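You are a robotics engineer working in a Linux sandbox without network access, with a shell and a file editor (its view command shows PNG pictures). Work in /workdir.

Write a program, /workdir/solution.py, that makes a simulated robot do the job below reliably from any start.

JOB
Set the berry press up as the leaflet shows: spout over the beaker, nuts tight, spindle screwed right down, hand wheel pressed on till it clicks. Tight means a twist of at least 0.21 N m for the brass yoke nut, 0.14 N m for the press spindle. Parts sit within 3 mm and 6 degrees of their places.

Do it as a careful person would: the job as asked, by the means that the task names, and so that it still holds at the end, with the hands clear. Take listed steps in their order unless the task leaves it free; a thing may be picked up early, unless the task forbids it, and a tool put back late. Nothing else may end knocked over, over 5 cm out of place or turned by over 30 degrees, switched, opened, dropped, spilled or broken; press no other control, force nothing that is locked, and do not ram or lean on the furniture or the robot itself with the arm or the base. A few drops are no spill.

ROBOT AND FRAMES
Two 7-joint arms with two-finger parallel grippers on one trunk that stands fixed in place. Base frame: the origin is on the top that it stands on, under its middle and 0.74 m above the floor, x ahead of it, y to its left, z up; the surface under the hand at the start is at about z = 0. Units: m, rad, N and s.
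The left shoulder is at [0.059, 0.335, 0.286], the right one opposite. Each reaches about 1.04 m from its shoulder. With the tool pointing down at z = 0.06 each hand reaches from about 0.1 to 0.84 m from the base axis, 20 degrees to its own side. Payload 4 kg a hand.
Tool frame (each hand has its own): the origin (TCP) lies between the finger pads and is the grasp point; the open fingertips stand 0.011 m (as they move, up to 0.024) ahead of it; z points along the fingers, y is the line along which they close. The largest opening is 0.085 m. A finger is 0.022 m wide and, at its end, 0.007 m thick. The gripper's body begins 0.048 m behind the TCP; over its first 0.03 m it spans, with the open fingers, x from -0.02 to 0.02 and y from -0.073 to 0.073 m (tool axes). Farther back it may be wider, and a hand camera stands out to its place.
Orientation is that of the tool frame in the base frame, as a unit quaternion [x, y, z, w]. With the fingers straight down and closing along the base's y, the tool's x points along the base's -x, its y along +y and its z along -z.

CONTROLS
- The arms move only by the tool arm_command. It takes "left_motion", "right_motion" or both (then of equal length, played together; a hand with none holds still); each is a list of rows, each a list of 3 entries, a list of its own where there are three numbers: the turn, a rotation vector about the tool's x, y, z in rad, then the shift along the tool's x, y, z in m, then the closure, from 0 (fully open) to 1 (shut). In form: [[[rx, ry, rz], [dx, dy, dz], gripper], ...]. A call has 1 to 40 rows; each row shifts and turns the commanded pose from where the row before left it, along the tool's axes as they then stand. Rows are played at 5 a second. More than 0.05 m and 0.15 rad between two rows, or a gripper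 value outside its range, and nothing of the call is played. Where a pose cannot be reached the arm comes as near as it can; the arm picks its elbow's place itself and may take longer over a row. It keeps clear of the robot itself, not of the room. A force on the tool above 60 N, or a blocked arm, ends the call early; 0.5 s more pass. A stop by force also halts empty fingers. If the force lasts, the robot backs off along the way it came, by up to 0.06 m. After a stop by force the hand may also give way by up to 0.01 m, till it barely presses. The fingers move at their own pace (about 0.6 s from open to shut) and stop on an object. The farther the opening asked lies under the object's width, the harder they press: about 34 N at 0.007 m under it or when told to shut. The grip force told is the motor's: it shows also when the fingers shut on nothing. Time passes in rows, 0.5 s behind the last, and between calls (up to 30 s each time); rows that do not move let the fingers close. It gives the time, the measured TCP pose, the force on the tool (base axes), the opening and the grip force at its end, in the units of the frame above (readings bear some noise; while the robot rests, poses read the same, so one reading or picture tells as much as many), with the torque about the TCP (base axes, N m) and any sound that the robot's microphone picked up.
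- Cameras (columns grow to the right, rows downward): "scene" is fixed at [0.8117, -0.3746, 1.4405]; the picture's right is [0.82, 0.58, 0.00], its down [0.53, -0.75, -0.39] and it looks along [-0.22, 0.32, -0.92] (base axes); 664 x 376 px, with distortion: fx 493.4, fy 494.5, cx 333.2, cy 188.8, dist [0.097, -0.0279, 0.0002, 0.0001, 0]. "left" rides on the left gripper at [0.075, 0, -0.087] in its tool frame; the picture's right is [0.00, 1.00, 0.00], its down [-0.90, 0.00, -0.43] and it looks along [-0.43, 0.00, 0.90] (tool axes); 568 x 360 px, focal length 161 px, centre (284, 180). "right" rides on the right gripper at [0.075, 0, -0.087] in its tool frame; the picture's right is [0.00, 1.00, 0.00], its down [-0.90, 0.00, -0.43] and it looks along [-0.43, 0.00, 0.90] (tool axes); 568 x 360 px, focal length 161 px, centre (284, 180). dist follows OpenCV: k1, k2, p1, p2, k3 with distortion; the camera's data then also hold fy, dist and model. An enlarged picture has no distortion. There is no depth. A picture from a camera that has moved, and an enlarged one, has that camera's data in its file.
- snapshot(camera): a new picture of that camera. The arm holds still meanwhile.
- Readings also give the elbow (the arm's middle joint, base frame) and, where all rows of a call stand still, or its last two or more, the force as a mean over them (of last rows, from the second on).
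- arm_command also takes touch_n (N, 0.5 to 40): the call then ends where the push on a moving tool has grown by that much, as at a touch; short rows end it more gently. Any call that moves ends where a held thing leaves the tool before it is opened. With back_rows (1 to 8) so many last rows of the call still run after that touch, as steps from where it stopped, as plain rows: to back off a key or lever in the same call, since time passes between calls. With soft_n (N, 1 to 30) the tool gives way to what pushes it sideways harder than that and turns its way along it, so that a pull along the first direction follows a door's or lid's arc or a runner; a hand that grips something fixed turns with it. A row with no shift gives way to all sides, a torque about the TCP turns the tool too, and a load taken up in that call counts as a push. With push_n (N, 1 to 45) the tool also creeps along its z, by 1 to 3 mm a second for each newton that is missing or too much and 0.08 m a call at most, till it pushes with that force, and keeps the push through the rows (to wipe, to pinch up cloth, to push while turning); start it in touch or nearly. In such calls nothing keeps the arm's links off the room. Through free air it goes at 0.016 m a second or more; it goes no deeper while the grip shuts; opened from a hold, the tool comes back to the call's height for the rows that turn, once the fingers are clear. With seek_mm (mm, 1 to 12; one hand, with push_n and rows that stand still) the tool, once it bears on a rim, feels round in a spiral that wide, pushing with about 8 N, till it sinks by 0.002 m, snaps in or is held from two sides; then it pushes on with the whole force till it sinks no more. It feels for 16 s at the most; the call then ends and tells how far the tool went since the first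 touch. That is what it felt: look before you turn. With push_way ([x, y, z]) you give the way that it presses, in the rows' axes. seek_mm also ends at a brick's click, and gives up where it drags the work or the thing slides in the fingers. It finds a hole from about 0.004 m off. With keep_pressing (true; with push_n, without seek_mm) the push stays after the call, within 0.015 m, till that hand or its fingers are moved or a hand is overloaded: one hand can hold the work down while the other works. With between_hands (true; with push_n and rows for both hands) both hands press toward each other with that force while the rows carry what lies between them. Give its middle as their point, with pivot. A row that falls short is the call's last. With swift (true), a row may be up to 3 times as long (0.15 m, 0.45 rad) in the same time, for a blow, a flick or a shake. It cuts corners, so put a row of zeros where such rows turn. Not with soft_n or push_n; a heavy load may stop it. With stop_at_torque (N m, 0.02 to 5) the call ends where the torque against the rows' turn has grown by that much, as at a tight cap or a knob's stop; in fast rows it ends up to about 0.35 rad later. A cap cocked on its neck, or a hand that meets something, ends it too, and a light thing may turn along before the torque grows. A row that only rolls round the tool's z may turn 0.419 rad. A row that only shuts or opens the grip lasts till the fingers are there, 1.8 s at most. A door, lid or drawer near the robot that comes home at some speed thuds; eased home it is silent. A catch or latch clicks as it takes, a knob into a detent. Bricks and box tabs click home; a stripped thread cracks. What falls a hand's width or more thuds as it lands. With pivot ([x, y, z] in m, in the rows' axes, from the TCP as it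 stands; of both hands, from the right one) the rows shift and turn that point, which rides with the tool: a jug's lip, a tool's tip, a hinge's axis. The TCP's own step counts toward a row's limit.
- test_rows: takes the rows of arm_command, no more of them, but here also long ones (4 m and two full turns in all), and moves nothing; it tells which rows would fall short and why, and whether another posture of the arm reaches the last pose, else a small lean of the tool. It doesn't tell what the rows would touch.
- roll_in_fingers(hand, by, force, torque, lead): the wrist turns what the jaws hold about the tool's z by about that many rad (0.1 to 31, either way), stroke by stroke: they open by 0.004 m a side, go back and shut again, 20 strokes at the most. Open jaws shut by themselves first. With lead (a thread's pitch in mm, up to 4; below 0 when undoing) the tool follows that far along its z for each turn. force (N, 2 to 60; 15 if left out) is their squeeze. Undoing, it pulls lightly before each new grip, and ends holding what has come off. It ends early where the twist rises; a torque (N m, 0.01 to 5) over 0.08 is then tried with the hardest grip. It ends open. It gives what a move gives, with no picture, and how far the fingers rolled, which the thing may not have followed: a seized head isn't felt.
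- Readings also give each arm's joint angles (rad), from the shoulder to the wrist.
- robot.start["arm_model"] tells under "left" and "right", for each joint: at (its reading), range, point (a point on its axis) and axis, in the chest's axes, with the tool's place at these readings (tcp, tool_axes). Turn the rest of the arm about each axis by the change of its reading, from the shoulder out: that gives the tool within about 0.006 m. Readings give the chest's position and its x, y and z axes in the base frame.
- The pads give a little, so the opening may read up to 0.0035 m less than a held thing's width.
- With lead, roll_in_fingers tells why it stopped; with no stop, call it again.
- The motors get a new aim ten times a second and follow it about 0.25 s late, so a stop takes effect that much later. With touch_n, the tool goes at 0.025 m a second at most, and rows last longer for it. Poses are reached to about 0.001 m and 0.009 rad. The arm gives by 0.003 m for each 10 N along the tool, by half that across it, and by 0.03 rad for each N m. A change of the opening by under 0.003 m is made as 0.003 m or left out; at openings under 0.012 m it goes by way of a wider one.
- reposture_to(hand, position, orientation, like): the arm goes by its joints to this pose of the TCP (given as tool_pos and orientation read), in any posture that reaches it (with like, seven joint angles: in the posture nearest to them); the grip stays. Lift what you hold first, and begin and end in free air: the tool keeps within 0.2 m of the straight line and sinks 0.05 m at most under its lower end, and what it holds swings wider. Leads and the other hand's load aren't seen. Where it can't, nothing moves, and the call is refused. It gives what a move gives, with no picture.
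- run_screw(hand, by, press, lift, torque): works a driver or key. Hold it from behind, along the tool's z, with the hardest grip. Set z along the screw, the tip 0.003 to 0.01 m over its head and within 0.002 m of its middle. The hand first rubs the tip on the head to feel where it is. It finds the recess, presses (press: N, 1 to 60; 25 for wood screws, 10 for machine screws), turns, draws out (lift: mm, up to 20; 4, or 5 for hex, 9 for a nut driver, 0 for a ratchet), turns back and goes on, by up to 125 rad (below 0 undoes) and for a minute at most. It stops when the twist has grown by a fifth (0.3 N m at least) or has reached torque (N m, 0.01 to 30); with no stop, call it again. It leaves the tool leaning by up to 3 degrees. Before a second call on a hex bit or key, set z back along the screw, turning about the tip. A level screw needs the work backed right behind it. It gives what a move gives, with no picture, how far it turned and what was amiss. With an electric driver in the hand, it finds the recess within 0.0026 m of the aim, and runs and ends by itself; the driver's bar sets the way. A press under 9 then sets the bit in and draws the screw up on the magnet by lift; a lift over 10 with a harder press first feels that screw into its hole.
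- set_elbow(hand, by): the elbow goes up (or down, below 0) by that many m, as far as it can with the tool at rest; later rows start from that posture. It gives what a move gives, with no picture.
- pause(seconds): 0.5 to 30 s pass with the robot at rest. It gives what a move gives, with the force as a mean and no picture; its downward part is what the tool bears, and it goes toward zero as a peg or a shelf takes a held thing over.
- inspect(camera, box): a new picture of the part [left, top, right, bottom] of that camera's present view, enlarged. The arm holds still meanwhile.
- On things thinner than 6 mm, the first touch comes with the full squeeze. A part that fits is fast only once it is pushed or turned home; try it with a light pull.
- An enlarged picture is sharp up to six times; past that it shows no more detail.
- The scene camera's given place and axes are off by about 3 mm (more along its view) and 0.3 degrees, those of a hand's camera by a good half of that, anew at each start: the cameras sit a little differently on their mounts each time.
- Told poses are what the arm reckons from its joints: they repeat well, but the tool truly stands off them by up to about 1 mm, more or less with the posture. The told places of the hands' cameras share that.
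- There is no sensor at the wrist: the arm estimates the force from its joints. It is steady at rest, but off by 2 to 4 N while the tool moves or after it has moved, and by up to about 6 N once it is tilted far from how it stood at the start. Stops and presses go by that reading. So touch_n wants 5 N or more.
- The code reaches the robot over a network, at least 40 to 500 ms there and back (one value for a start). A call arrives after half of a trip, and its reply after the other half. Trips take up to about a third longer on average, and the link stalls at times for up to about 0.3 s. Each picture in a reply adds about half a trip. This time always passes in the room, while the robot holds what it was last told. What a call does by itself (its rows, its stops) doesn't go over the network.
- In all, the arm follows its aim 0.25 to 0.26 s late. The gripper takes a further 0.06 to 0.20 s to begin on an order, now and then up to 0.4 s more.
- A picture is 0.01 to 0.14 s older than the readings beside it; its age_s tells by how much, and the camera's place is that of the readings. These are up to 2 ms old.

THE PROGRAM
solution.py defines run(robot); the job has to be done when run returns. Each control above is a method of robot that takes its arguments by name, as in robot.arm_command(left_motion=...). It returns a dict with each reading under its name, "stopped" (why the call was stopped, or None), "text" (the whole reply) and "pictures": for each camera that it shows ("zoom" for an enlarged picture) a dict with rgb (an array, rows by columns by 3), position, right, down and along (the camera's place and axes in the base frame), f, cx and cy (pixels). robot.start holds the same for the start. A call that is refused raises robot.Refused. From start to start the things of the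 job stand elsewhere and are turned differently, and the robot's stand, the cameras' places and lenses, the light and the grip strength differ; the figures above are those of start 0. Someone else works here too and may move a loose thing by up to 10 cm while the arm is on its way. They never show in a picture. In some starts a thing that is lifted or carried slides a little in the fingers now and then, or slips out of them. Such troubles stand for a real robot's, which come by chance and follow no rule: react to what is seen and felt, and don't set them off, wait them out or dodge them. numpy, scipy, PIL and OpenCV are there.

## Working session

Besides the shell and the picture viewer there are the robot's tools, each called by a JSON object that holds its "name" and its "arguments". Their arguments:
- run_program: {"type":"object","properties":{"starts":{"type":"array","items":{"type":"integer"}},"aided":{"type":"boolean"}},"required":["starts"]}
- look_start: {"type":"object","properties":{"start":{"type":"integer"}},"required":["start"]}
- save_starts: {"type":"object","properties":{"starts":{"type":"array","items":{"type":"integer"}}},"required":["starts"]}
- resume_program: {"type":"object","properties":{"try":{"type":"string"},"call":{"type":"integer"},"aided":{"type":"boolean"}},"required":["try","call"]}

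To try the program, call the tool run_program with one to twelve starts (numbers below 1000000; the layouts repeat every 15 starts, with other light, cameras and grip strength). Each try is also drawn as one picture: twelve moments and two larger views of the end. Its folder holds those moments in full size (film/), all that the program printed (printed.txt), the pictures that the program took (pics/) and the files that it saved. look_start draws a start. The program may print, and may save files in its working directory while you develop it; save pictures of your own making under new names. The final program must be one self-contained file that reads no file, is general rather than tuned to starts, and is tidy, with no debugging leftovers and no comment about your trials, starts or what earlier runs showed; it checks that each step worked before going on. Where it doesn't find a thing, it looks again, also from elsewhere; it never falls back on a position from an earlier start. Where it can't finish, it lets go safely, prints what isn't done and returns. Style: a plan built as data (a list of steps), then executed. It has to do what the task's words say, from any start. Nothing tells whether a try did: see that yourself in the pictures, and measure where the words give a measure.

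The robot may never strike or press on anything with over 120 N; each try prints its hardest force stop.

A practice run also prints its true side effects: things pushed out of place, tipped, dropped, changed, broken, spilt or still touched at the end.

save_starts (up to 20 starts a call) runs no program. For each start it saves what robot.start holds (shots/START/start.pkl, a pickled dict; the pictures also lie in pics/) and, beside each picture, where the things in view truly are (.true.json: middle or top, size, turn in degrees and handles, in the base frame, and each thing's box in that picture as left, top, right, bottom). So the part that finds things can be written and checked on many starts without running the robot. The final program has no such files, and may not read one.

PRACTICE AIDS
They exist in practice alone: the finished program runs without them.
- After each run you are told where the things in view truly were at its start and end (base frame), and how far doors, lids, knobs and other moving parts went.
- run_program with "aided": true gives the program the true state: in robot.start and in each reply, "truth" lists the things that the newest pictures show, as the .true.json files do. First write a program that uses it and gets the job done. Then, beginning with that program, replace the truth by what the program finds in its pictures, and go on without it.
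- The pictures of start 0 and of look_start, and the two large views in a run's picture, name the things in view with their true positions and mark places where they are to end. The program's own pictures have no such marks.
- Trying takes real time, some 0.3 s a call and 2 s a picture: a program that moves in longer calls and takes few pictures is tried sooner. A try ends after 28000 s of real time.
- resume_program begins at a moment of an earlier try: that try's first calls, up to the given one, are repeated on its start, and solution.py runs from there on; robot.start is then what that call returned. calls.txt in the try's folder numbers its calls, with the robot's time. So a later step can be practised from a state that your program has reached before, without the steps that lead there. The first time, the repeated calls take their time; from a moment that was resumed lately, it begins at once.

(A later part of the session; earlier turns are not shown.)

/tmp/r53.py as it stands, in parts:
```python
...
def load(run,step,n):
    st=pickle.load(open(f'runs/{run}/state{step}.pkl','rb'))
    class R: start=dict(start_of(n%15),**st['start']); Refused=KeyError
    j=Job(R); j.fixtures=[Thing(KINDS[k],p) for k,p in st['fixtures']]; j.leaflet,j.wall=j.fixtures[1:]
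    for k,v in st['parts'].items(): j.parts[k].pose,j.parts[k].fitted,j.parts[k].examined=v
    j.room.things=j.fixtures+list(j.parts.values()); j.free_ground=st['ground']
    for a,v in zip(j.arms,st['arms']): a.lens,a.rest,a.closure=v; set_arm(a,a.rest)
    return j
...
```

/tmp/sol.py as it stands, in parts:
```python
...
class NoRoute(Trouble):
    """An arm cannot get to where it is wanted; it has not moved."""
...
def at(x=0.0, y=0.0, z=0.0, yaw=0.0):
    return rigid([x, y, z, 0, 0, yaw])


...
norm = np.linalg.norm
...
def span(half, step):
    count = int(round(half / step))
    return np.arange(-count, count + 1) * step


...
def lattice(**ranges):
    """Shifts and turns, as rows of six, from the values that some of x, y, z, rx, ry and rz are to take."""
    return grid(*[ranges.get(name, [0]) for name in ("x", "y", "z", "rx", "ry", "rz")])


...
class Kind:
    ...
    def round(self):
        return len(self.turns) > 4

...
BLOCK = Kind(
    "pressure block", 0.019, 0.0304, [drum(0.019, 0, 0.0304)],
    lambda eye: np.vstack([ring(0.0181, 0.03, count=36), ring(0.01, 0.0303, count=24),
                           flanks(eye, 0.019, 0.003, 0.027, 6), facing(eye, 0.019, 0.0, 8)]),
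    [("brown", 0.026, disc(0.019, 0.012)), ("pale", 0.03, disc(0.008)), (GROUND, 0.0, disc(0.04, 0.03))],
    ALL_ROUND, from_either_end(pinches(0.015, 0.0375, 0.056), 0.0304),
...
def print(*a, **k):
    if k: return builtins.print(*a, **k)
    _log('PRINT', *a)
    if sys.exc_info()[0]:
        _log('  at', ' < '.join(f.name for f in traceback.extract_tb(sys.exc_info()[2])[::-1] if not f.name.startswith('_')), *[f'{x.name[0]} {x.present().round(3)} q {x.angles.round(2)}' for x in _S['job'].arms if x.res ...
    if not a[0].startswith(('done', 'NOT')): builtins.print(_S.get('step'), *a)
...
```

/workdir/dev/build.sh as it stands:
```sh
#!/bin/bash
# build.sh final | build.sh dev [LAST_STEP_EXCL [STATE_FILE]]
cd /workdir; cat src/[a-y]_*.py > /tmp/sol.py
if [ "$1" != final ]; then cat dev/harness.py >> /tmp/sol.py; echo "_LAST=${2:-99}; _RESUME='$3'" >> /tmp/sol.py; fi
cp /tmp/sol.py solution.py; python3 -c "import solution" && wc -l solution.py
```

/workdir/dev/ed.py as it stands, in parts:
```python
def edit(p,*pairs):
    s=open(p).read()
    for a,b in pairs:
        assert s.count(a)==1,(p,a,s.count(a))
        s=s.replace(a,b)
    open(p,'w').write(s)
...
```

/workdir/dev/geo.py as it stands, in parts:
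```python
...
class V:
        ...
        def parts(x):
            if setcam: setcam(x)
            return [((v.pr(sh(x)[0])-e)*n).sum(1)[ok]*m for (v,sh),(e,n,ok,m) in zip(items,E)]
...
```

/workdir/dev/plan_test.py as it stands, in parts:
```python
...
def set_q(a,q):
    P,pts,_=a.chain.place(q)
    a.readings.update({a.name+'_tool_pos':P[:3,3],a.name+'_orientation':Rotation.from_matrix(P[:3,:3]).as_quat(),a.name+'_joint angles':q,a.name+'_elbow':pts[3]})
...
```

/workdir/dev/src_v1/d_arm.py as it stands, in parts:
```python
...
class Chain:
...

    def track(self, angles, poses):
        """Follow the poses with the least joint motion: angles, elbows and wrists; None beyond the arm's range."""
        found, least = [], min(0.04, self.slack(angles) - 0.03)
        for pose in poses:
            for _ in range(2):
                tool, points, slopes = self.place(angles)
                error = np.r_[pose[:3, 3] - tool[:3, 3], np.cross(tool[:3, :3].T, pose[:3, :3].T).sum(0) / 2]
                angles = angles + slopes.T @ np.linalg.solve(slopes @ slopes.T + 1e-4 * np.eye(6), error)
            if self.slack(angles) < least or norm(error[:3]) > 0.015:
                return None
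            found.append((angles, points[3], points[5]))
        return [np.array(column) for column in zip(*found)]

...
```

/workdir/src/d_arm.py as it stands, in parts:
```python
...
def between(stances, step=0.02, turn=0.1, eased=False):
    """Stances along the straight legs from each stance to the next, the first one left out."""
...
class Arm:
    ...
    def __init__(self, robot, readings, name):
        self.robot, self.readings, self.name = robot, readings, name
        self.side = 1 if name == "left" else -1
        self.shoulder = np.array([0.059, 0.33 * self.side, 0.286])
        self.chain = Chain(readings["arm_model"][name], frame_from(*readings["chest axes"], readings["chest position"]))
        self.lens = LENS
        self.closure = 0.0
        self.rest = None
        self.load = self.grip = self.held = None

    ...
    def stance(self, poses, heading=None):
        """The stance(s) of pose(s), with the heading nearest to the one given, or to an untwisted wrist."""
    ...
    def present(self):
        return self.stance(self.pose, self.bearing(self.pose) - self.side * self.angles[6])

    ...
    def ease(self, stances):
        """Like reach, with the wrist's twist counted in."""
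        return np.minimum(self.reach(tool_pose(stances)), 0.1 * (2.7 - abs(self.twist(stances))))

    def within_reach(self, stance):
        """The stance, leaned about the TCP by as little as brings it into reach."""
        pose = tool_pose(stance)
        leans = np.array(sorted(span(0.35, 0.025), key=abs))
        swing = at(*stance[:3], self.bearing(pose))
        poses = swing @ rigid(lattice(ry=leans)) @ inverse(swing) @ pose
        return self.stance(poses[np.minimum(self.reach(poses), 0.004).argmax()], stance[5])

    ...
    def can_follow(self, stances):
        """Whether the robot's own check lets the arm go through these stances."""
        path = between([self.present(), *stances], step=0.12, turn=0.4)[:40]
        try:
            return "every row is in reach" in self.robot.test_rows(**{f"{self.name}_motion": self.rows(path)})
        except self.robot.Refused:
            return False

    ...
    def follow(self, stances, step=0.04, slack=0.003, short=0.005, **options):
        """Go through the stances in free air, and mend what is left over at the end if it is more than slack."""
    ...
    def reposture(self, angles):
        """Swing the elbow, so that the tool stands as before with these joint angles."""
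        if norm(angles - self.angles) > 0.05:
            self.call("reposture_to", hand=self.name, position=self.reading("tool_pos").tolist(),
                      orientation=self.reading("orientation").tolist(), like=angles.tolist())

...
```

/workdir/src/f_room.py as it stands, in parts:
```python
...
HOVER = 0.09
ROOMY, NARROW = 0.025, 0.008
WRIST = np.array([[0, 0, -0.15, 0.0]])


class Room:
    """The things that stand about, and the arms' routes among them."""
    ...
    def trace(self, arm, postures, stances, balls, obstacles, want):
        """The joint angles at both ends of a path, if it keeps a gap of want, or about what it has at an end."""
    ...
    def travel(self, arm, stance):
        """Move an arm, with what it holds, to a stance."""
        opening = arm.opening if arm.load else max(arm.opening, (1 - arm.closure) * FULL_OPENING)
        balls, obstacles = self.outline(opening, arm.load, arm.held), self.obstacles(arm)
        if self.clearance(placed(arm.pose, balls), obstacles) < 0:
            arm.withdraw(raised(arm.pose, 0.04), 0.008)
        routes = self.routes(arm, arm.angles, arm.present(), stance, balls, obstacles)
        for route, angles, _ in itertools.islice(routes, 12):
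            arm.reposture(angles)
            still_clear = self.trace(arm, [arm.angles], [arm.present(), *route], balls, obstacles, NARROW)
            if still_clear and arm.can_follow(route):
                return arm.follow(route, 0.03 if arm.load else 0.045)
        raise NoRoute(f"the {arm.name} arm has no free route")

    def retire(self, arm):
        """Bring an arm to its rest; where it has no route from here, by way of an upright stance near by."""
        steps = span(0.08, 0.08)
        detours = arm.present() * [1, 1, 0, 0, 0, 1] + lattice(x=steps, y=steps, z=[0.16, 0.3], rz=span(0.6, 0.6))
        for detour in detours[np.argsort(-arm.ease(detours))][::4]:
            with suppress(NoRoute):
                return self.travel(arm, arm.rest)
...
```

```bash
cd /workdir; cut -c1-240 runs/047_start52/log.txt | head -24; git -C /workdir status 2>/dev/null | head -1; grep -n "damping" src/*.py
```

```text
[245  550.1] q [ 0.579  0.026  0.524  1.602 -0.017  1.52   0.031] [-0.688  0.045 -0.269  1.58   0.019  1.517 -0.014] [ 0.3874  0.3022  0.3799 -0.0042  0.0038 -0.088 ]
[246  550.1] route [[ 0.55    0.1     0.22   -0.1524 -0.4402 -0.7658]
 [ 0.3108 -0.0258  0.0863 -0.3007 -0.8842 -1.4435]] [ 0.579  0.026  0.524  1.602 -0.017  1.52   0.031]
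[247  552.8] 2 [ 0.6   0.08  0.48  1.68 -0.09  1.29  0.14] [0.094  0.3142 0.7051] [ 0.61  0.08  0.49  1.68 -0.09  1.29  0.15] [0.092 0.315 0.705]
[248  554.3] 5 [ 0.64  0.19  0.5   1.76 -0.28  1.03  0.43] [0.1287 0.287  0.6989] [ 0.59  0.19  0.44  1.75 -0.27  1.03  0.42] [0.13  0.291 0.699]
[249  555.8] 8 [ 0.51  0.35  0.36  1.75 -0.56  0.87  0.82] [0.191  0.2639 0.6801] [ 0.48  0.34  0.33  1.75 -0.54  0.85  0.8 ] [0.19  0.268 0.682]
[250  557.4] 11 [ 0.42  0.42  0.25  1.77 -0.72  0.77  1.06] [0.2219 0.264  0.669 ] [ 0.4   0.43  0.22  1.76 -0.7   0.77  1.05] [0.224 0.267 0.669]
[251  558.9] 14 [ 0.27  0.44  0.03  2.02 -1.07  0.65  1.62] [0.2331 0.2868 0.6671] [ 0.23  0.44 -0.03  2.02 -1.04  0.63  1.59] [0.232 0.294 0.668]
[252  560.4] 17 [ 0.    0.59 -0.39  2.19 -1.37  0.52  2.17] [0.292  0.3362 0.6369] [ 0.1   0.57 -0.25  2.19 -1.41  0.6   2.21] [0.283 0.314 0.643]
[253  561.9] 20 [-0.03  0.84 -0.51  2.26 -1.62  0.54  2.71] [0.3698 0.3449 0.5701] [ 0.1   0.79 -0.33  2.27 -1.65  0.67  2.71] [0.356 0.307 0.584]
[254  563.0] 21 [-0.01  0.87 -0.5   2.27 -1.67  0.55  2.79] [0.3799 0.34   0.559 ] [ 0.11  0.83 -0.34  2.28 -1.66  0.68  2.76] [0.367 0.303 0.573]
[254  563.0] PRINT stopped: end
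[254  563.0]   at carry_out < run l [ 0.31  -0.026  0.086 -0.297 -0.884 -1.444] q [-0.01  0.87 -0.5   2.27 -1.67  0.55  2.79]
[254  563.0] PRINT NOT done: set the basket in the pan
[254  563.0] PRINT NOT done: lay the plate in the basket
[254  563.0] PRINT NOT done: set the block on the plate
[254  563.0] PRINT NOT done: set the yoke on the posts
[254  563.0] PRINT NOT done: start the first nut
[254  563.0] PRINT NOT done: tighten the first nut
[254  563.0] PRINT NOT done: start the second nut
[254  563.0] PRINT NOT done: tighten the second nut
[254  563.0] PRINT NOT done: stand the spindle in the yoke
[254  563.0] PRINT NOT done: screw the spindle right down
[254  563.0] PRINT NOT done: set the hand wheel on the spindle
src/d_arm.py:109:    def track(self, angles, poses, damping=1e-4):
src/d_arm.py:116:                angles = angles + slopes.T @ np.linalg.solve(slopes @ slopes.T + damping * np.eye(6), error)
```

```bash
cd /workdir; cat > /tmp/e.py <<'E'
exec(open('dev/ed.py').read())
edit('src/d_arm.py',
('def track(self, angles, poses, damping=1e-4):','def track(self, angles, poses):'),
('slopes @ slopes.T + damping * np.eye(6)','slopes @ slopes.T + 1e-4 * np.eye(6)'),
('        self.rest = None\n','        self.rest = self.came_from = None\n'))
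edit('src/f_room.py',
('''        routes = self.routes(arm, arm.angles, arm.present(), stance, balls, obstacles)
        for route, angles, _ in itertools.islice(routes, 12):
            arm.reposture(angles)
            still_clear = self.trace(arm, [arm.angles], [arm.present(), *route], balls, obstacles, NARROW)
            if still_clear and arm.can_follow(route):
                return arm.follow(route, 0.03 if arm.load else 0.045)
        raise NoRoute(f"the {arm.name} arm has no free route")

    def retire(self, arm):
        """Bring an arm to its rest; where it has no route from here, by way of an upright stance near by."""
        steps = span(0.08, 0.08)
        detours = arm.present() * [1, 1, 0, 0, 0, 1] + lattice(x=steps, y=steps, z=[0.16, 0.3], rz=span(0.6, 0.6))
        for detour in detours[np.argsort(-arm.ease(detours))][::4]:
''','''        start = arm.present()
        if not any(self.try_route(arm, stance, balls, obstacles) for _ in range(4)):
            raise NoRoute(f"the {arm.name} arm's elbow keeps straying")
        arm.came_from = start

    def try_route(self, arm, stance, balls, obstacles):
        """Set out for a stance; tells whether the arm got there.

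        With the tool aslant the elbow's way is hard to foresee, so then it goes leg by leg while the rest stays clear.
        """
        def clear(route):
            return self.trace(arm, [arm.angles], [arm.present(), *route], balls, obstacles, NARROW)

        routes = self.routes(arm, arm.angles, arm.present(), stance, balls, obstacles)
        for route, angles, _ in itertools.islice(routes, 12):
            arm.reposture(angles)
            if clear(route) and arm.can_follow(route):
                break
        else:
            raise NoRoute(f"the {arm.name} arm has no free route")
        step = 0.03 if arm.load else 0.045
        if max(norm(end[3:5]) for end in (arm.present(), stance)) > ASLANT:
            route = list(between([arm.present(), *route], 0.12, 0.4))
            while len(route) > 1:
                arm.follow([route.pop(0)], step, slack=0.01, short=0.02)
                if not clear(route):
                    return False
        arm.follow(route, step)
        return True

    def retire(self, arm):
        """Bring an arm to its rest; where it has no route from here, back the way it came or by an upright stance."""
        steps = span(0.08, 0.08)
        upright = arm.present() * [1, 1, 0, 0, 0, 1] + lattice(x=steps, y=steps, z=[0.16, 0.3], rz=span(0.6, 0.6))
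        detours = list(upright[np.argsort(-arm.ease(upright))][::4])
        if arm.came_from is not None:
            detours.insert(2, arm.came_from)
        for detour in detours:
'''),
('ROOMY, NARROW = 0.025, 0.008\n','ROOMY, NARROW = 0.025, 0.008\nASLANT = 0.65\n'))
E
python3 /tmp/e.py; cat > /tmp/r54.py <<'E'
exec(open('/tmp/r53.py').read().split("if __name__")[0])
j=load('046_start54',0,54); a=j.arms[0]
set_q(a,np.array([1.33,1.32,-0.04,0.89,-1.6,-0.72,1.16])); a.readings['left_opening']=.049; a.closure=1-.049/.085
j.parts['block'].pose=at(.501,-.479,0,np.radians(-30))@BLOCK.toppled
a.came_from=a.within_reach(np.array([0.4617,-0.342,0.13,0,0.5236,-3.4034])); print(a.present(),a.came_from)
_t=Room.travel
def t(s,a,st):
    t0=time.time()
    try: _t(s,a,st); print('ok',st.round(2),a.angles.round(2),round(time.time()-t0))
    except NoRoute as e: print('no',st.round(2),e,round(time.time()-t0)); raise
Room.travel=t
j.room.retire(a)
E
timeout 300 python3 /tmp/r54.py 2>&1 | tail -14
```

```text
[ 0.4418 -0.4463  0.0521 -0.003  -1.0596 -0.5121] [ 0.4617 -0.342   0.13   -0.      0.5236 -3.4034]
no [0.36 0.47 0.38 0.   0.   0.44] the left arm has no free route 1
no [ 0.36 -0.37  0.16  0.    0.    0.09] the left arm has no free route 1
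no [0.36 0.47 0.38 0.   0.   0.44] the left arm has no free route 1
no [ 0.44 -0.37  0.16  0.    0.   -1.11] the left arm has no free route 1
no [0.36 0.47 0.38 0.   0.   0.44] the left arm has no free route 1
ok [ 0.46 -0.34  0.13 -0.    0.52 -3.4 ] [1.25 1.1  0.2  0.72 0.27 1.02 2.11] 1
ok [0.36 0.47 0.38 0.   0.   0.44] [ 0.61  0.02  1.1   1.61 -0.02  1.52  0.05] 0
```

```bash
cd /workdir; (timeout 280 python3 dev/mc.py 100 101 102 103 104 105 106 107 108 109 > /tmp/a.txt 2>&1 & timeout 280 python3 dev/mc.py 110 111 112 113 114 > /tmp/b.txt 2>&1; TOP=1 timeout 120 python3 dev/mc.py 3 6 >> /tmp/b.txt 2>&1; wait); cat /tmp/a.txt /tmp/b.txt | cut -c1-330; awk 'length>120{print FILENAME": "FNR}' src/*.py
```

```text
100 10 41s
101 11 53s
102 12 9s
103 13 33s
104 14 37s
105 0 24s
106 1 31s
107 2 12s near10:0.007/0.050@glide
108 3 29s near10:0.010/0.050@glide
110 5 37s
111 6 19s
112 7 21s
113 8 33s
114 9 28s
3 3 2s [0 top [ 0.87 -0.21] -8] 0:no hand can look at the beaker<choose_way<do<carry_out 0GAVEUP [8 top [ 0.84 -0.26] 80] 8:no hand can look at the nut<choose_way<do<carry_out 8GAVEUP
6 6 18s [0 top [ 0.28 -0.01] 46]
```

```bash
cd /workdir; dev/build.sh final; cp solution.py dev/final_v2.py; rm -rf dev/src_v2; cp -r src dev/src_v2; python3 -m pyflakes solution.py 2>&1 | head
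```

```text
2248 solution.py
python3.13: No module named pyflakes
```

{"name": "run_program", "arguments": {"starts": [136,137,138,139,140,141,142,143,144,145,146,147]}}

```text
start 136: the program ran to its end; ended at 1476 s after 699 calls; force stops 0; side effects: none; picture: runs/048_start136/film.png
truly, at the start (base frame, m): berry press frame middle [0.485, 0.031, 0.116], turned -177.0 degrees; juice beaker middle [0.567, -0.13, 0.028], turned 42.0 degrees; juice pan middle [0.18, -0.139, 0.016], turned -36.0 degrees; currant basket middle [0.518, -0.233, 0.038], turned 87.0 degrees; press plate middle [0.681, -0.274, 0.014], turned 3.0 degrees; pressure block middle [0.741, -0.152, 0.015], turned -91.0 degrees; press yoke middle [0.161, 0.125, 0.011], turned -8.0 degrees; brass yoke nut middle [0.372, -0.122, 0.009], turned -55.0 degrees; brass yoke nut middle [0.334, 0.037, 0.009], turned -179.0 degrees; press spindle middle [0.728, 0.094, 0.015], turned 176.0 degrees; black hand wheel middle [0.918, 0.1, 0.014], turned -165.0 degrees; press leaflet middle [0.51, 0.309, 0.133], turned 0.0 degrees; spindle holder middle [0.728, 0.041, 0.02], turned 25.0 degrees
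truly, at the end (base frame, m): berry press frame middle [0.485, 0.031, 0.116], turned -177.0 degrees; juice beaker middle [0.483, 0.084, 0.042], turned 90.0 degrees; juice pan middle [0.487, 0.01, 0.094], turned -177.0 degrees; currant basket middle [0.487, -0.004, 0.127], turned 90.0 degrees; press plate middle [0.487, -0.004, 0.153], turned 36.0 degrees; pressure block middle [0.487, -0.004, 0.166], turned -88.0 degrees; press yoke middle [0.488, -0.003, 0.211], turned 2.0 degrees; brass yoke nut middle [0.409, -0.007, 0.224], turned -62.0 degrees; brass yoke nut middle [0.565, 0.0, 0.224], turned 68.0 degrees; press spindle middle [0.488, -0.003, 0.231], turned -56.0 degrees; black hand wheel middle [0.488, -0.003, 0.276], turned 170.0 degrees; press leaflet middle [0.51, 0.309, 0.133], turned 0.0 degrees
done: stand the beaker in its ring
  the juice pan slipped out of the fingers
done: set the pan on the frame, spout over the beaker
done: set the basket in the pan
done: lay the plate in the basket
done: set the block on the plate
done: set the yoke on the posts
done: start the first nut
done: tighten the first nut
done: start the second nut
done: tighten the second nut
  the spindle slipped out of the fingers
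done: stand the spindle in the yoke
done: screw the spindle right down
done: set the hand wheel on the spindle
done: press the hand wheel on till it clicks

start 137: the program ran to its end; ended at 1508 s after 646 calls; force stops 0; side effects: none; picture: runs/048_start137/film.png
truly, at the start (base frame, m): berry press frame middle [0.464, 0.054, 0.116], turned -174.0 degrees; juice beaker middle [0.714, 0.082, 0.028], turned -34.0 degrees; juice pan middle [0.859, -0.075, 0.016], turned -172.0 degrees; currant basket middle [0.384, 0.222, 0.038], turned 111.0 degrees; press plate middle [0.068, 0.106, 0.014], turned -86.0 degrees; pressure block middle [0.175, 0.025, 0.015], turned -43.0 degrees; press yoke middle [0.58, -0.116, 0.011], turned 2.0 degrees; brass yoke nut middle [0.634, 0.106, 0.009], turned 5.0 degrees; brass yoke nut middle [0.667, 0.008, 0.009], turned 60.0 degrees; press spindle middle [0.261, -0.006, 0.011], turned 150.0 degrees; black hand wheel middle [0.162, -0.189, 0.014], turned 83.0 degrees; press leaflet middle [0.498, -0.3, 0.133], turned -179.0 degrees; spindle holder middle [0.32, -0.1, 0.02], turned 180.0 degrees
truly, at the end (base frame, m): berry press frame middle [0.464, 0.054, 0.116], turned -174.0 degrees; juice beaker middle [0.459, 0.107, 0.042], turned -89.0 degrees; juice pan middle [0.466, 0.033, 0.094], turned -175.0 degrees; currant basket middle [0.467, 0.02, 0.127], turned 56.0 degrees; press plate middle [0.468, 0.02, 0.153], turned 10.0 degrees; pressure block middle [0.467, 0.021, 0.166], turned -68.0 degrees; press yoke middle [0.467, 0.019, 0.211], turned 6.0 degrees; brass yoke nut middle [0.389, 0.012, 0.224], turned -45.0 degrees; brass yoke nut middle [0.545, 0.027, 0.224], turned 79.0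 degrees; press spindle middle [0.467, 0.019, 0.231], turned 125.0 degrees; black hand wheel middle [0.467, 0.019, 0.276], turned 178.0 degrees; press leaflet middle [0.498, -0.3, 0.133], turned -179.0 degrees; spindle holder middle [0.32, -0.1, 0.02], turned 180.0 degrees
done: stand the beaker in its ring
  the juice pan is not where it was seen
done: set the pan on the frame, spout over the beaker
done: set the basket in the pan
done: lay the plate in the basket
done: set the block on the plate
  the yoke does not go into its place
done: set the yoke on the posts
done: start the first nut
done: tighten the first nut
done: start the second nut
done: tighten the second nut
done: stand the spindle in the yoke
done: screw the spindle right down
done: set the hand wheel on the spindle
done: press the hand wheel on till it clicks

start 138: the program ran to its end; ended at 1518 s after 632 calls; force stops 0; side effects: none; picture: runs/048_start138/film.png
truly, at the start (base frame, m): berry press frame middle [0.59, 0.015, 0.116], turned 180.0 degrees; juice beaker middle [0.817, 0.038, 0.028], turned -162.0 degrees; juice pan middle [0.938, -0.008, 0.016], turned -11.0 degrees; currant basket middle [0.373, 0.063, 0.038], turned -84.0 degrees; press plate middle [0.501, 0.185, 0.014], turned 106.0 degrees; pressure block middle [0.28, 0.121, 0.015], turned 76.0 degrees; press yoke middle [0.597, -0.157, 0.011], turned -160.0 degrees; brass yoke nut middle [0.722, 0.092, 0.009], turned 6.0 degrees; brass yoke nut middle [0.761, -0.136, 0.009], turned 107.0 degrees; press spindle middle [0.385, -0.159, 0.011], turned 94.0 degrees; black hand wheel middle [0.266, -0.188, 0.014], turned 91.0 degrees; press leaflet middle [0.59, -0.321, 0.133], turned 179.0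 degrees; spindle holder middle [0.42, -0.1, 0.02], turned 180.0 degrees
truly, at the end (base frame, m): berry press frame middle [0.59, 0.015, 0.116], turned 180.0 degrees; juice beaker middle [0.589, 0.067, 0.042], turned 152.0 degrees; juice pan middle [0.59, -0.007, 0.094], turned -180.0 degrees; currant basket middle [0.591, -0.021, 0.127], turned -128.0 degrees; press plate middle [0.591, -0.02, 0.153], turned 91.0 degrees; pressure block middle [0.591, -0.019, 0.166], turned 46.0 degrees; press yoke middle [0.59, -0.02, 0.211], turned -180.0 degrees; brass yoke nut middle [0.668, -0.02, 0.224], turned -14.0 degrees; brass yoke nut middle [0.512, -0.02, 0.224], turned 80.0 degrees; press spindle middle [0.59, -0.02, 0.231], turned 33.0 degrees; black hand wheel middle [0.59, -0.02, 0.276], turned 120.0 degrees; press leaflet middle [0.59, -0.321, 0.133], turned 179.0 degrees; spindle holder middle [0.42, -0.1, 0.02], turned 180.0 degrees
done: stand the beaker in its ring
done: set the pan on the frame, spout over the beaker
done: set the basket in the pan
done: lay the plate in the basket
done: set the block on the plate
done: set the yoke on the posts
done: start the first nut
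done: tighten the first nut
done: start the second nut
done: tighten the second nut
done: stand the spindle in the yoke
done: screw the spindle right down
done: set the hand wheel on the spindle
done: press the hand wheel on till it clicks

start 139: the program ran to its end; ended at 1296 s after 567 calls; force stops 0; side effects: none; picture: runs/048_start139/film.png
truly, at the start (base frame, m): berry press frame middle [0.427, -0.058, 0.116], turned -101.0 degrees; juice beaker middle [0.205, -0.002, 0.028], turned -65.0 degrees; juice pan middle [0.354, 0.276, 0.016], turned -102.0 degrees; currant basket middle [0.189, -0.197, 0.038], turned -137.0 degrees; press plate middle [0.212, -0.347, 0.014], turned -143.0 degrees; pressure block middle [0.393, -0.366, 0.015], turned -90.0 degrees; press yoke middle [0.603, 0.257, 0.011], turned 117.0 degrees; brass yoke nut middle [0.289, 0.041, 0.009], turned 95.0 degrees; brass yoke nut middle [0.443, 0.122, 0.009], turned -39.0 degrees; press spindle middle [0.488, -0.263, 0.015], turned -44.0 degrees; black hand wheel middle [0.534, -0.4, 0.014], turned -83.0 degrees; spindle holder middle [0.45, -0.23, 0.02], turned -90.0 degrees; press leaflet middle [0.669, -0.093, 0.133], turned -88.0 degrees
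truly, at the end (base frame, m): berry press frame middle [0.427, -0.058, 0.116], turned -101.0 degrees; juice beaker middle [0.374, -0.048, 0.042], turned -15.0 degrees; juice pan middle [0.449, -0.062, 0.094], turned -101.0 degrees; currant basket middle [0.462, -0.064, 0.127], turned -148.0 degrees; press plate middle [0.461, -0.063, 0.153], turned -109.0 degrees; pressure block middle [0.461, -0.063, 0.166], turned -56.0 degrees; press yoke middle [0.462, -0.065, 0.211], turned 80.0 degrees; brass yoke nut middle [0.476, 0.012, 0.224], turned 45.0 degrees; brass yoke nut middle [0.447, -0.141, 0.224], turned -86.0 degrees; press spindle middle [0.462, -0.065, 0.231], turned 61.0 degrees; black hand wheel middle [0.462, -0.065, 0.276], turned -29.0 degrees
done: stand the beaker in its ring
done: set the pan on the frame, spout over the beaker
done: set the basket in the pan
done: lay the plate in the basket
done: set the block on the plate
done: set the yoke on the posts
done: start the first nut
done: tighten the first nut
done: start the second nut
done: tighten the second nut
done: stand the spindle in the yoke
done: screw the spindle right down
done: set the hand wheel on the spindle
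done: press the hand wheel on till it clicks

start 140: the program ran to its end; ended at 1306 s after 584 calls; force stops 0; side effects: none; picture: runs/048_start140/film.png
truly, at the start (base frame, m): berry press frame middle [0.49, -0.045, 0.116], turned -3.0 degrees; juice beaker middle [0.387, -0.198, 0.028], turned 132.0 degrees; juice pan middle [0.217, 0.038, 0.016], turned 175.0 degrees; currant basket middle [0.718, -0.102, 0.038], turned -85.0 degrees; press plate middle [0.749, -0.224, 0.014], turned -144.0 degrees; pressure block middle [0.556, 0.12, 0.015], turned 71.0 degrees; press yoke middle [0.275, 0.151, 0.011], turned -3.0 degrees; brass yoke nut middle [0.342, 0.002, 0.009], turned 111.0 degrees; brass yoke nut middle [0.411, 0.121, 0.009], turned 71.0 degrees; press spindle middle [0.716, -0.011, 0.01], turned -95.0 degrees; black hand wheel middle [0.796, 0.124, 0.014], turned -162.0 degrees; press leaflet middle [0.44, 0.311, 0.133], turned 2.0 degrees
truly, at the end (base frame, m): berry press frame middle [0.49, -0.044, 0.116], turned -3.0 degrees; juice beaker middle [0.486, -0.098, 0.042], turned 114.0 degrees; juice pan middle [0.491, -0.023, 0.094], turned -3.0 degrees; currant basket middle [0.491, -0.009, 0.127], turned -132.0 degrees; press plate middle [0.491, -0.01, 0.153], turned -117.0 degrees; pressure block middle [0.491, -0.01, 0.166], turned 24.0 degrees; press yoke middle [0.492, -0.01, 0.211], turned -3.0 degrees; brass yoke nut middle [0.569, -0.013, 0.224], turned -35.0 degrees; brass yoke nut middle [0.413, -0.006, 0.224], turned 29.0 degrees; press spindle middle [0.492, -0.01, 0.231], turned 71.0 degrees; black hand wheel middle [0.492, -0.01, 0.276], turned 180.0 degrees; press leaflet middle [0.44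, 0.311, 0.133], turned 2.0 degrees
done: stand the beaker in its ring
done: set the pan on the frame, spout over the beaker
done: set the basket in the pan
done: lay the plate in the basket
done: set the block on the plate
done: set the yoke on the posts
done: start the first nut
done: tighten the first nut
done: start the second nut
done: tighten the second nut
done: stand the spindle in the yoke
done: screw the spindle right down
done: set the hand wheel on the spindle
done: press the hand wheel on till it clicks

start 141: the program ran to its end; ended at 1396 s after 630 calls; force stops 0; side effects: none; picture: runs/048_start141/film.png
truly, at the start (base frame, m): berry press frame middle [0.499, 0.01, 0.116], turned -171.0 degrees; juice beaker middle [0.459, -0.217, 0.028], turned -113.0 degrees; juice pan middle [0.21, -0.119, 0.016], turned -96.0 degrees; currant basket middle [0.717, -0.016, 0.038], turned -66.0 degrees; press plate middle [0.615, -0.161, 0.014], turned -25.0 degrees; pressure block middle [0.836, -0.107, 0.015], turned -35.0 degrees; press yoke middle [0.229, 0.196, 0.011], turned -70.0 degrees; brass yoke nut middle [0.344, 0.016, 0.009], turned -152.0 degrees; brass yoke nut middle [0.344, -0.056, 0.009], turned -149.0 degrees; press spindle middle [0.744, 0.174, 0.011], turned -75.0 degrees; black hand wheel middle [0.879, 0.068, 0.014], turned -59.0 degrees; press leaflet middle [0.524, 0.316, 0.133], turned 0.0 degrees; spindle holder middle [0.68, 0.1, 0.02], turned 0.0 degrees
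truly, at the end (base frame, m): berry press frame middle [0.499, 0.01, 0.116], turned -171.0 degrees; juice beaker middle [0.492, 0.063, 0.042], turned -45.0 degrees; juice pan middle [0.503, -0.011, 0.094], turned -171.0 degrees; currant basket middle [0.504, -0.025, 0.127], turned -43.0 degrees; press plate middle [0.505, -0.025, 0.153], turned -4.0 degrees; pressure block middle [0.505, -0.024, 0.166], turned -11.0 degrees; press yoke middle [0.505, -0.024, 0.211], turned -172.0 degrees; brass yoke nut middle [0.582, -0.013, 0.224], turned 147.0 degrees; brass yoke nut middle [0.427, -0.036, 0.224], turned -121.0 degrees; press spindle middle [0.505, -0.024, 0.231], turned 52.0 degrees; black hand wheel middle [0.505, -0.024, 0.276], turned -81.0 degrees; press leaflet middle [0.524, 0.316, 0.133], turned 0.0 degrees
done: stand the beaker in its ring
done: set the pan on the frame, spout over the beaker
done: set the basket in the pan
  the press plate is not where it was seen
done: lay the plate in the basket
done: set the block on the plate
done: set the yoke on the posts
done: start the first nut
done: tighten the first nut
done: start the second nut
done: tighten the second nut
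done: stand the spindle in the yoke
done: screw the spindle right down
done: set the hand wheel on the spindle
done: press the hand wheel on till it clicks

start 142: the program ran to its end; ended at 1695 s after 647 calls; force stops 0; side effects: none; picture: runs/048_start142/film.png
truly, at the start (base frame, m): berry press frame middle [0.515, -0.11, 0.116], turned 95.0 degrees; juice beaker middle [0.287, -0.109, 0.028], turned 149.0 degrees; juice pan middle [0.137, -0.042, 0.016], turned 166.0 degrees; currant basket middle [0.477, 0.099, 0.038], turned 46.0 degrees; press plate middle [0.75, -0.201, 0.014], turned -157.0 degrees; pressure block middle [0.82, -0.098, 0.015], turned -67.0 degrees; press yoke middle [0.308, 0.152, 0.011], turned 0.0 degrees; brass yoke nut middle [0.362, 0.097, 0.009], turned -81.0 degrees; brass yoke nut middle [0.255, 0.018, 0.009], turned 165.0 degrees; press spindle middle [0.725, 0.06, 0.017], turned 169.0 degrees; black hand wheel middle [0.909, 0.059, 0.014], turned 93.0 degrees; press leaflet middle [0.543, 0.3, 0.133], turned 3.0 degrees; spindle holder middle [0.707, 0.026, 0.02], turned 15.0 degrees
truly, at the end (base frame, m): berry press frame middle [0.515, -0.11, 0.116], turned 95.0 degrees; juice beaker middle [0.568, -0.104, 0.042], turned 124.0 degrees; juice pan middle [0.494, -0.112, 0.094], turned 95.0 degrees; currant basket middle [0.48, -0.113, 0.127], turned 4.0 degrees; press plate middle [0.48, -0.113, 0.153], turned -152.0 degrees; pressure block middle [0.48, -0.112, 0.166], turned -47.0 degrees; press yoke middle [0.481, -0.112, 0.211], turned -85.0 degrees; brass yoke nut middle [0.487, -0.191, 0.224], turned -146.0 degrees; brass yoke nut middle [0.473, -0.035, 0.224], turned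 117.0 degrees; press spindle middle [0.481, -0.112, 0.231], turned -131.0 degrees; black hand wheel middle [0.481, -0.112, 0.276], turned 67.0 degrees; press leaflet middle [0.543, 0.3, 0.133], turned 3.0 degrees
done: stand the beaker in its ring
  the juice pan is not where it was seen
done: set the pan on the frame, spout over the beaker
done: set the basket in the pan
done: lay the plate in the basket
done: set the block on the plate
done: set the yoke on the posts
done: start the first nut
done: tighten the first nut
done: start the second nut
done: tighten the second nut
done: stand the spindle in the yoke
done: screw the spindle right down
done: set the hand wheel on the spindle
done: press the hand wheel on till it clicks

start 143: the program ran to its end; ended at 1439 s after 659 calls; force stops 0; side effects: none; picture: runs/048_start143/film.png
truly, at the start (base frame, m): berry press frame middle [0.512, -0.052, 0.116], turned -3.0 degrees; juice beaker middle [0.665, 0.175, 0.028], turned 68.0 degrees; juice pan middle [0.884, 0.048, 0.016], turned -10.0 degrees; currant basket middle [0.332, 0.156, 0.038], turned 54.0 degrees; press plate middle [0.308, 0.027, 0.014], turned -92.0 degrees; press yoke middle [0.752, -0.128, 0.011], turned 180.0 degrees; brass yoke nut middle [0.647, 0.091, 0.009], turned -84.0 degrees; brass yoke nut middle [0.727, -0.065, 0.009], turned 64.0 degrees; press spindle middle [0.323, -0.044, 0.01], turned -57.0 degrees; black hand wheel middle [0.174, -0.135, 0.014], turned 14.0 degrees; press leaflet middle [0.478, -0.296, 0.133], turned 174.0 degrees; spindle holder middle [0.32, -0.1, 0.02], turned -180.0 degrees
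truly, at the end (base frame, m): berry press frame middle [0.512, -0.052, 0.116], turned -3.0 degrees; juice beaker middle [0.509, -0.105, 0.042], turned 6.0 degrees; juice pan middle [0.513, -0.03, 0.094], turned -3.0 degrees; currant basket middle [0.513, -0.017, 0.127], turned 6.0 degrees; press plate middle [0.514, -0.016, 0.153], turned -65.0 degrees; pressure block middle [0.515, -0.017, 0.166], turned -13.0 degrees; press yoke middle [0.513, -0.017, 0.211], turned 177.0 degrees; brass yoke nut middle [0.591, -0.02, 0.224], turned -96.0 degrees; brass yoke nut middle [0.435, -0.013, 0.224], turned 68.0 degrees; press spindle middle [0.513, -0.017, 0.231], turned 76.0 degrees; black hand wheel middle [0.513, -0.017, 0.276], turned 101.0 degrees; press leaflet middle [0.478, -0.296, 0.133], turned 174.0 degrees; spindle holder middle [0.32, -0.101, 0.02], turned -180.0 degrees
done: stand the beaker in its ring
  the juice pan is not where it was seen
done: set the pan on the frame, spout over the beaker
done: set the basket in the pan
done: lay the plate in the basket
done: set the block on the plate
done: set the yoke on the posts
done: start the first nut
done: tighten the first nut
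done: start the second nut
done: tighten the second nut
done: stand the spindle in the yoke
done: screw the spindle right down
done: set the hand wheel on the spindle
done: press the hand wheel on till it clicks

start 144: the program ran to its end; ended at 1333 s after 587 calls; force stops 0; side effects: none; picture: runs/048_start144/film.png
truly, at the start (base frame, m): berry press frame middle [0.342, -0.076, 0.116], turned -92.0 degrees; juice beaker middle [0.185, 0.008, 0.028], turned 154.0 degrees; juice pan middle [0.271, 0.279, 0.016], turned -21.0 degrees; currant basket middle [0.15, -0.107, 0.038], turned -94.0 degrees; press plate middle [0.316, -0.253, 0.014], turned 83.0 degrees; pressure block middle [0.47, -0.344, 0.015], turned 136.0 degrees; press yoke middle [0.463, 0.255, 0.011], turned -100.0 degrees; brass yoke nut middle [0.321, 0.141, 0.009], turned 103.0 degrees; brass yoke nut middle [0.382, 0.098, 0.009], turned -164.0 degrees; press spindle middle [0.503, -0.183, 0.015], turned 75.0 degrees; black hand wheel middle [0.616, -0.369, 0.014], turned -44.0 degrees; spindle holder middle [0.45, -0.23, 0.02], turned -90.0 degrees; press leaflet middle [0.664, -0.07, 0.133], turned -89.0 degrees
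truly, at the end (base frame, m): berry press frame middle [0.342, -0.076, 0.116], turned -92.0 degrees; juice beaker middle [0.289, -0.075, 0.042], turned 92.0 degrees; juice pan middle [0.364, -0.077, 0.094], turned -92.0 degrees; currant basket middle [0.379, -0.077, 0.127], turned -96.0 degrees; press plate middle [0.378, -0.077, 0.153], turned 97.0 degrees; pressure block middle [0.378, -0.077, 0.166], turned -173.0 degrees; press yoke middle [0.377, -0.077, 0.211], turned -92.0 degrees; brass yoke nut middle [0.38, 0.001, 0.224], turned 62.0 degrees; brass yoke nut middle [0.375, -0.155, 0.224], turned 157.0 degrees; press spindle middle [0.377, -0.077, 0.231], turned -49.0 degrees; black hand wheel middle [0.377, -0.077, 0.276], turned 44.0 degrees; spindle holder middle [0.45, -0.23, 0.02], turned -90.0 degrees
done: stand the beaker in its ring
done: set the pan on the frame, spout over the beaker
done: set the basket in the pan
done: lay the plate in the basket
  the pressure block is not where it was seen
done: set the block on the plate
done: set the yoke on the posts
done: start the first nut
done: tighten the first nut
done: start the second nut
done: tighten the second nut
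done: stand the spindle in the yoke
done: screw the spindle right down
done: set the hand wheel on the spindle
done: press the hand wheel on till it clicks

start 145: the program ran to its end; ended at 1363 s after 607 calls; force stops 0; side effects: none; picture: runs/048_start145/film.png
truly, at the start (base frame, m): berry press frame middle [0.514, -0.025, 0.116], turned 4.0 degrees; juice beaker middle [0.349, -0.14, 0.028], turned -137.0 degrees; juice pan middle [0.221, -0.022, 0.016], turned 86.0 degrees; currant basket middle [0.618, -0.205, 0.038], turned -20.0 degrees; press plate middle [0.774, -0.167, 0.014], turned 32.0 degrees; pressure block middle [0.53, 0.133, 0.015], turned 95.0 degrees; press yoke middle [0.219, 0.109, 0.011], turned 2.0 degrees; brass yoke nut middle [0.485, -0.163, 0.009], turned -136.0 degrees; brass yoke nut middle [0.371, -0.055, 0.009], turned 167.0 degrees; press spindle middle [0.673, 0.061, 0.015], turned -47.0 degrees; black hand wheel middle [0.925, 0.043, 0.014], turned -74.0 degrees; press leaflet middle [0.462, 0.296, 0.133], turned 1.0 degrees
truly, at the end (base frame, m): berry press frame middle [0.514, -0.025, 0.116], turned 4.0 degrees; juice beaker middle [0.518, -0.079, 0.042], turned -148.0 degrees; juice pan middle [0.513, -0.003, 0.094], turned 3.0 degrees; currant basket middle [0.513, 0.01, 0.127], turned -15.0 degrees; press plate middle [0.512, 0.009, 0.153], turned 51.0 degrees; pressure block middle [0.513, 0.009, 0.166], turned 99.0 degrees; press yoke middle [0.512, 0.01, 0.211], turned 3.0 degrees; brass yoke nut middle [0.434, 0.005, 0.224], turned -124.0 degrees; brass yoke nut middle [0.59, 0.015, 0.224], turned -136.0 degrees; press spindle middle [0.512, 0.01, 0.231], turned -75.0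 degrees; black hand wheel middle [0.512, 0.01, 0.276], turned -100.0 degrees; press leaflet middle [0.462, 0.296, 0.133], turned 1.0 degrees
done: stand the beaker in its ring
done: set the pan on the frame, spout over the beaker
done: set the basket in the pan
done: lay the plate in the basket
done: set the block on the plate
done: set the yoke on the posts
done: start the first nut
done: tighten the first nut
done: start the second nut
done: tighten the second nut
done: stand the spindle in the yoke
done: screw the spindle right down
done: set the hand wheel on the spindle
done: press the hand wheel on till it clicks

start 146: the program ran to its end; ended at 1483 s after 582 calls; force stops 0; side effects: none; picture: runs/048_start146/film.png
truly, at the start (base frame, m): berry press frame middle [0.587, 0.118, 0.116], turned -90.0 degrees; juice beaker middle [0.776, 0.212, 0.028], turned 15.0 degrees; juice pan middle [0.854, 0.01, 0.016], turned -73.0 degrees; currant basket middle [0.326, 0.092, 0.038], turned -174.0 degrees; press plate middle [0.163, 0.169, 0.014], turned 144.0 degrees; pressure block middle [0.155, -0.003, 0.015], turned 170.0 degrees; press yoke middle [0.665, -0.13, 0.011], turned -3.0 degrees; brass yoke nut middle [0.728, 0.087, 0.009], turned 65.0 degrees; brass yoke nut middle [0.646, -0.038, 0.009], turned 124.0 degrees; press spindle middle [0.461, 0.005, 0.011], turned -6.0 degrees; black hand wheel middle [0.193, -0.105, 0.014], turned -20.0 degrees; press leaflet middle [0.506, -0.321, 0.133], turned 180.0 degrees; spindle holder middle [0.37, -0.1, 0.02], turned 180.0 degrees
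truly, at the end (base frame, m): berry press frame middle [0.587, 0.118, 0.116], turned -90.0 degrees; juice beaker middle [0.533, 0.118, 0.042], turned 15.0 degrees; juice pan middle [0.609, 0.118, 0.094], turned -90.0 degrees; currant basket middle [0.623, 0.119, 0.127], turned -173.0 degrees; press plate middle [0.623, 0.118, 0.153], turned 54.0 degrees; pressure block middle [0.623, 0.118, 0.166], turned -145.0 degrees; press yoke middle [0.622, 0.119, 0.211], turned -90.0 degrees; brass yoke nut middle [0.622, 0.197, 0.224], turned 86.0 degrees; brass yoke nut middle [0.622, 0.041, 0.224], turned 101.0 degrees; press spindle middle [0.622, 0.119, 0.231], turned -99.0 degrees; black hand wheel middle [0.622, 0.119, 0.276], turned 40.0 degrees; press leaflet middle [0.506, -0.321, 0.133], turned 180.0 degrees; spindle holder middle [0.37, -0.1, 0.02], turned 180.0 degrees
done: stand the beaker in its ring
done: set the pan on the frame, spout over the beaker
done: set the basket in the pan
done: lay the plate in the basket
done: set the block on the plate
done: set the yoke on the posts
done: start the first nut
done: tighten the first nut
done: start the second nut
done: tighten the second nut
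done: stand the spindle in the yoke
done: screw the spindle right down
done: set the hand wheel on the spindle
done: press the hand wheel on till it clicks

start 147: the program ran to its end; ended at 1211 s after 543 calls; force stops 0; side effects: none; picture: runs/048_start147/film.png
truly, at the start (base frame, m): berry press frame middle [0.352, -0.144, 0.116], turned -39.0 degrees; juice beaker middle [0.167, -0.268, 0.028], turned 127.0 degrees; juice pan middle [0.105, 0.126, 0.016], turned -50.0 degrees; currant basket middle [0.503, -0.321, 0.038], turned -67.0 degrees; press plate middle [0.621, -0.483, 0.014], turned -53.0 degrees; pressure block middle [0.348, -0.378, 0.015], turned -94.0 degrees; press yoke middle [0.355, 0.261, 0.011], turned 77.0 degrees; brass yoke nut middle [0.18, -0.16, 0.009], turned -137.0 degrees; brass yoke nut middle [0.448, -0.016, 0.009], turned 117.0 degrees; press spindle middle [0.628, -0.181, 0.011], turned 169.0 degrees; black hand wheel middle [0.71, -0.346, 0.014], turned -125.0 degrees; press leaflet middle [0.612, 0.036, 0.133], turned -46.0 degrees; spindle holder middle [0.552, -0.198, 0.02], turned -45.0 degrees
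truly, at the end (base frame, m): berry press frame middle [0.352, -0.144, 0.116], turned -39.0 degrees; juice beaker middle [0.319, -0.185, 0.042], turned 43.0 degrees; juice pan middle [0.366, -0.126, 0.094], turned -38.0 degrees; currant basket middle [0.374, -0.117, 0.127], turned -59.0 degrees; press plate middle [0.375, -0.116, 0.153], turned -2.0 degrees; pressure block middle [0.374, -0.116, 0.166], turned -43.0 degrees; press yoke middle [0.375, -0.116, 0.211], turned 142.0 degrees; brass yoke nut middle [0.313, -0.068, 0.224], turned -152.0 degrees; brass yoke nut middle [0.435, -0.165, 0.224], turned 100.0 degrees; press spindle middle [0.375, -0.116, 0.231], turned 121.0 degrees; black hand wheel middle [0.375, -0.116, 0.276], turned -87.0 degrees; press leaflet middle [0.612, 0.036, 0.133], turned -46.0 degrees
done: stand the beaker in its ring
done: set the pan on the frame, spout over the beaker
done: set the basket in the pan
done: lay the plate in the basket
done: set the block on the plate
done: set the yoke on the posts
done: start the first nut
done: tighten the first nut
done: start the second nut
done: tighten the second nut
done: stand the spindle in the yoke
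done: screw the spindle right down
done: set the hand wheel on the spindle
done: press the hand wheel on till it clicks
```

```bash
cd /workdir; cat > /tmp/chk.py <<'E'
import numpy as np
# frame(x,y,yaw), beaker, pan(x,y,yaw), basket, plate, block, yoke(x,y,yaw), nut, nut, spindle, wheel
D={136:[(.485,.031,-177),(.483,.084),(.487,.01,-177),(.487,-.004),(.487,-.004),(.487,-.004),(.488,-.003,2),(.409,-.007),(.565,0),(.488,-.003),(.488,-.003)],
137:[(.464,.054,-174),(.459,.107),(.466,.033,-175),(.467,.02),(.468,.02),(.467,.021),(.467,.019,6),(.389,.012),(.545,.027),(.467,.019),(.467,.019)],
138:[(.59,.015,180),(.589,.067),(.59,-.007,-180),(.591,-.021),(.591,-.02),(.591,-.019),(.59,-.02,-180),(.668,-.02),(.512,-.02),(.59,-.02),(.59,-.02)],
139:[(.427,-.058,-101),(.374,-.048),(.449,-.062,-101),(.462,-.064),(.461,-.063),(.461,-.063),(.462,-.065,80),(.476,.012),(.447,-.141),(.462,-.065),(.462,-.065)],
140:[(.49,-.044,-3),(.486,-.098),(.491,-.023,-3),(.491,-.009),(.491,-.01),(.491,-.01),(.492,-.01,-3),(.569,-.013),(.413,-.006),(.492,-.01),(.492,-.01)],
141:[(.499,.01,-171),(.492,.063),(.503,-.011,-171),(.504,-.025),(.505,-.025),(.505,-.024),(.505,-.024,-172),(.582,-.013),(.427,-.036),(.505,-.024),(.505,-.024)],
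142:[(.515,-.11,95),(.568,-.104),(.494,-.112,95),(.48,-.113),(.48,-.113),(.48,-.112),(.481,-.112,-85),(.487,-.191),(.473,-.035),(.481,-.112),(.481,-.112)],
143:[(.512,-.052,-3),(.509,-.105),(.513,-.03,-3),(.513,-.017),(.514,-.016),(.515,-.017),(.513,-.017,177),(.591,-.02),(.435,-.013),(.513,-.017),(.513,-.017)],
144:[(.342,-.076,-92),(.289,-.075),(.364,-.077,-92),(.379,-.077),(.378,-.077),(.378,-.077),(.377,-.077,-92),(.38,.001),(.375,-.155),(.377,-.077),(.377,-.077)],
145:[(.514,-.025,4),(.518,-.079),(.513,-.003,3),(.513,.01),(.512,.009),(.513,.009),(.512,.01,3),(.434,.005),(.59,.015),(.512,.01),(.512,.01)],
146:[(.587,.118,-90),(.533,.118),(.609,.118,-90),(.623,.119),(.623,.118),(.623,.118),(.622,.119,-90),(.622,.197),(.622,.041),(.622,.119),(.622,.119)],
147:[(.352,-.144,-39),(.319,-.185),(.366,-.126,-38),(.374,-.117),(.375,-.116),(.374,-.116),(.375,-.116,142),(.313,-.068),(.435,-.165),(.375,-.116),(.375,-.116)]}
W=[(0,-.088),(0,-.0135),(0,0),(0,0),(0,0),(0,0),(.078,0),(.078,0),(0,0),(0,0)]
for n,d in D.items():
    a=np.radians(d[0][2]); R=np.array([[np.cos(a),-np.sin(a)],[np.sin(a),np.cos(a)]]); o=np.array(d[0][:2])+R@[0,.035]
    e=[]
    for p,w in zip(d[1:],W):
        c=R.T@(np.array(p[:2])-o); c[0]=abs(c[0]) if w[0] else c[0]; e.append(np.linalg.norm(c-w)*1000)
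    print(n,'worst mm %.1f'%max(e),'pan deg',(d[2][2]-d[0][2]+180)%360-180,'yoke deg',(d[6][2]-d[0][2]+90)%180-90)
E
python3 /tmp/chk.py; cmp solution.py dev/final_v2.py && echo same; grep -n -i "trial\b\|start [0-9]\|practice\|debug\|truth\|open(" solution.py | grep -v "best_trial\|for trial\|lambda trial" | head; sed -n 1,45p solution.py
```

```text
136 worst mm 1.5 pan deg 0 yoke deg -1
137 worst mm 1.9 pan deg -1 yoke deg 0
138 worst mm 1.4 pan deg 0 yoke deg 0
139 worst mm 1.7 pan deg 0 yoke deg 1
140 worst mm 1.6 pan deg 0 yoke deg 0
141 worst mm 1.4 pan deg 0 yoke deg -1
142 worst mm 1.4 pan deg 0 yoke deg 0
143 worst mm 1.3 pan deg 0 yoke deg 0
144 worst mm 2.0 pan deg 0 yoke deg 0
145 worst mm 1.7 pan deg -1 yoke deg -1
146 worst mm 1.4 pan deg 0 yoke deg 0
147 worst mm 1.4 pan deg 1 yoke deg 1
same
306:    """Of some trial poses about a pose, the one that the views agree with best, and their agreement summed."""
"""Set up the berry press as its leaflet shows.

PLAN, at the end of the file, lists the steps; run() carries them out. The parts are found by
their colours in a survey of the table, measured by their edges from close by, measured again in
the fingers, set down by touch and looked at once more before the next step begins.

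A pose is a 4 x 4 matrix in the base frame. A part's origin is the foot of its axis, with z up.
"""
import itertools
from contextlib import suppress
from dataclasses import dataclass, field, replace
from functools import cached_property

import cv2
import numpy as np
from scipy.ndimage import gaussian_filter1d
from scipy.spatial.transform import Rotation

UP = np.array([0.0, 0.0, 1.0])


class Trouble(Exception):
    """A step did not go as it should."""


class NoRoute(Trouble):
    """An arm cannot get to where it is wanted; it has not moved."""


class Lost(Trouble):
    """A thing is not where it was, so the table has to be looked over again."""


# ---------------------------------------------------------------------------------------------
# Geometry
# ---------------------------------------------------------------------------------------------

def rigid(six):
    """Pose(s) from a shift and a rotation vector."""
    six = np.asarray(six, float)
    flat = six.reshape(-1, 6)
    poses = np.tile(np.eye(4), (len(flat), 1, 1))
    poses[:, :3, :3] = Rotation.from_rotvec(flat[:, 3:]).as_matrix()
    poses[:, :3, 3] = flat[:, :3]
    return poses.reshape(six.shape[:-1] + (4, 4))
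```

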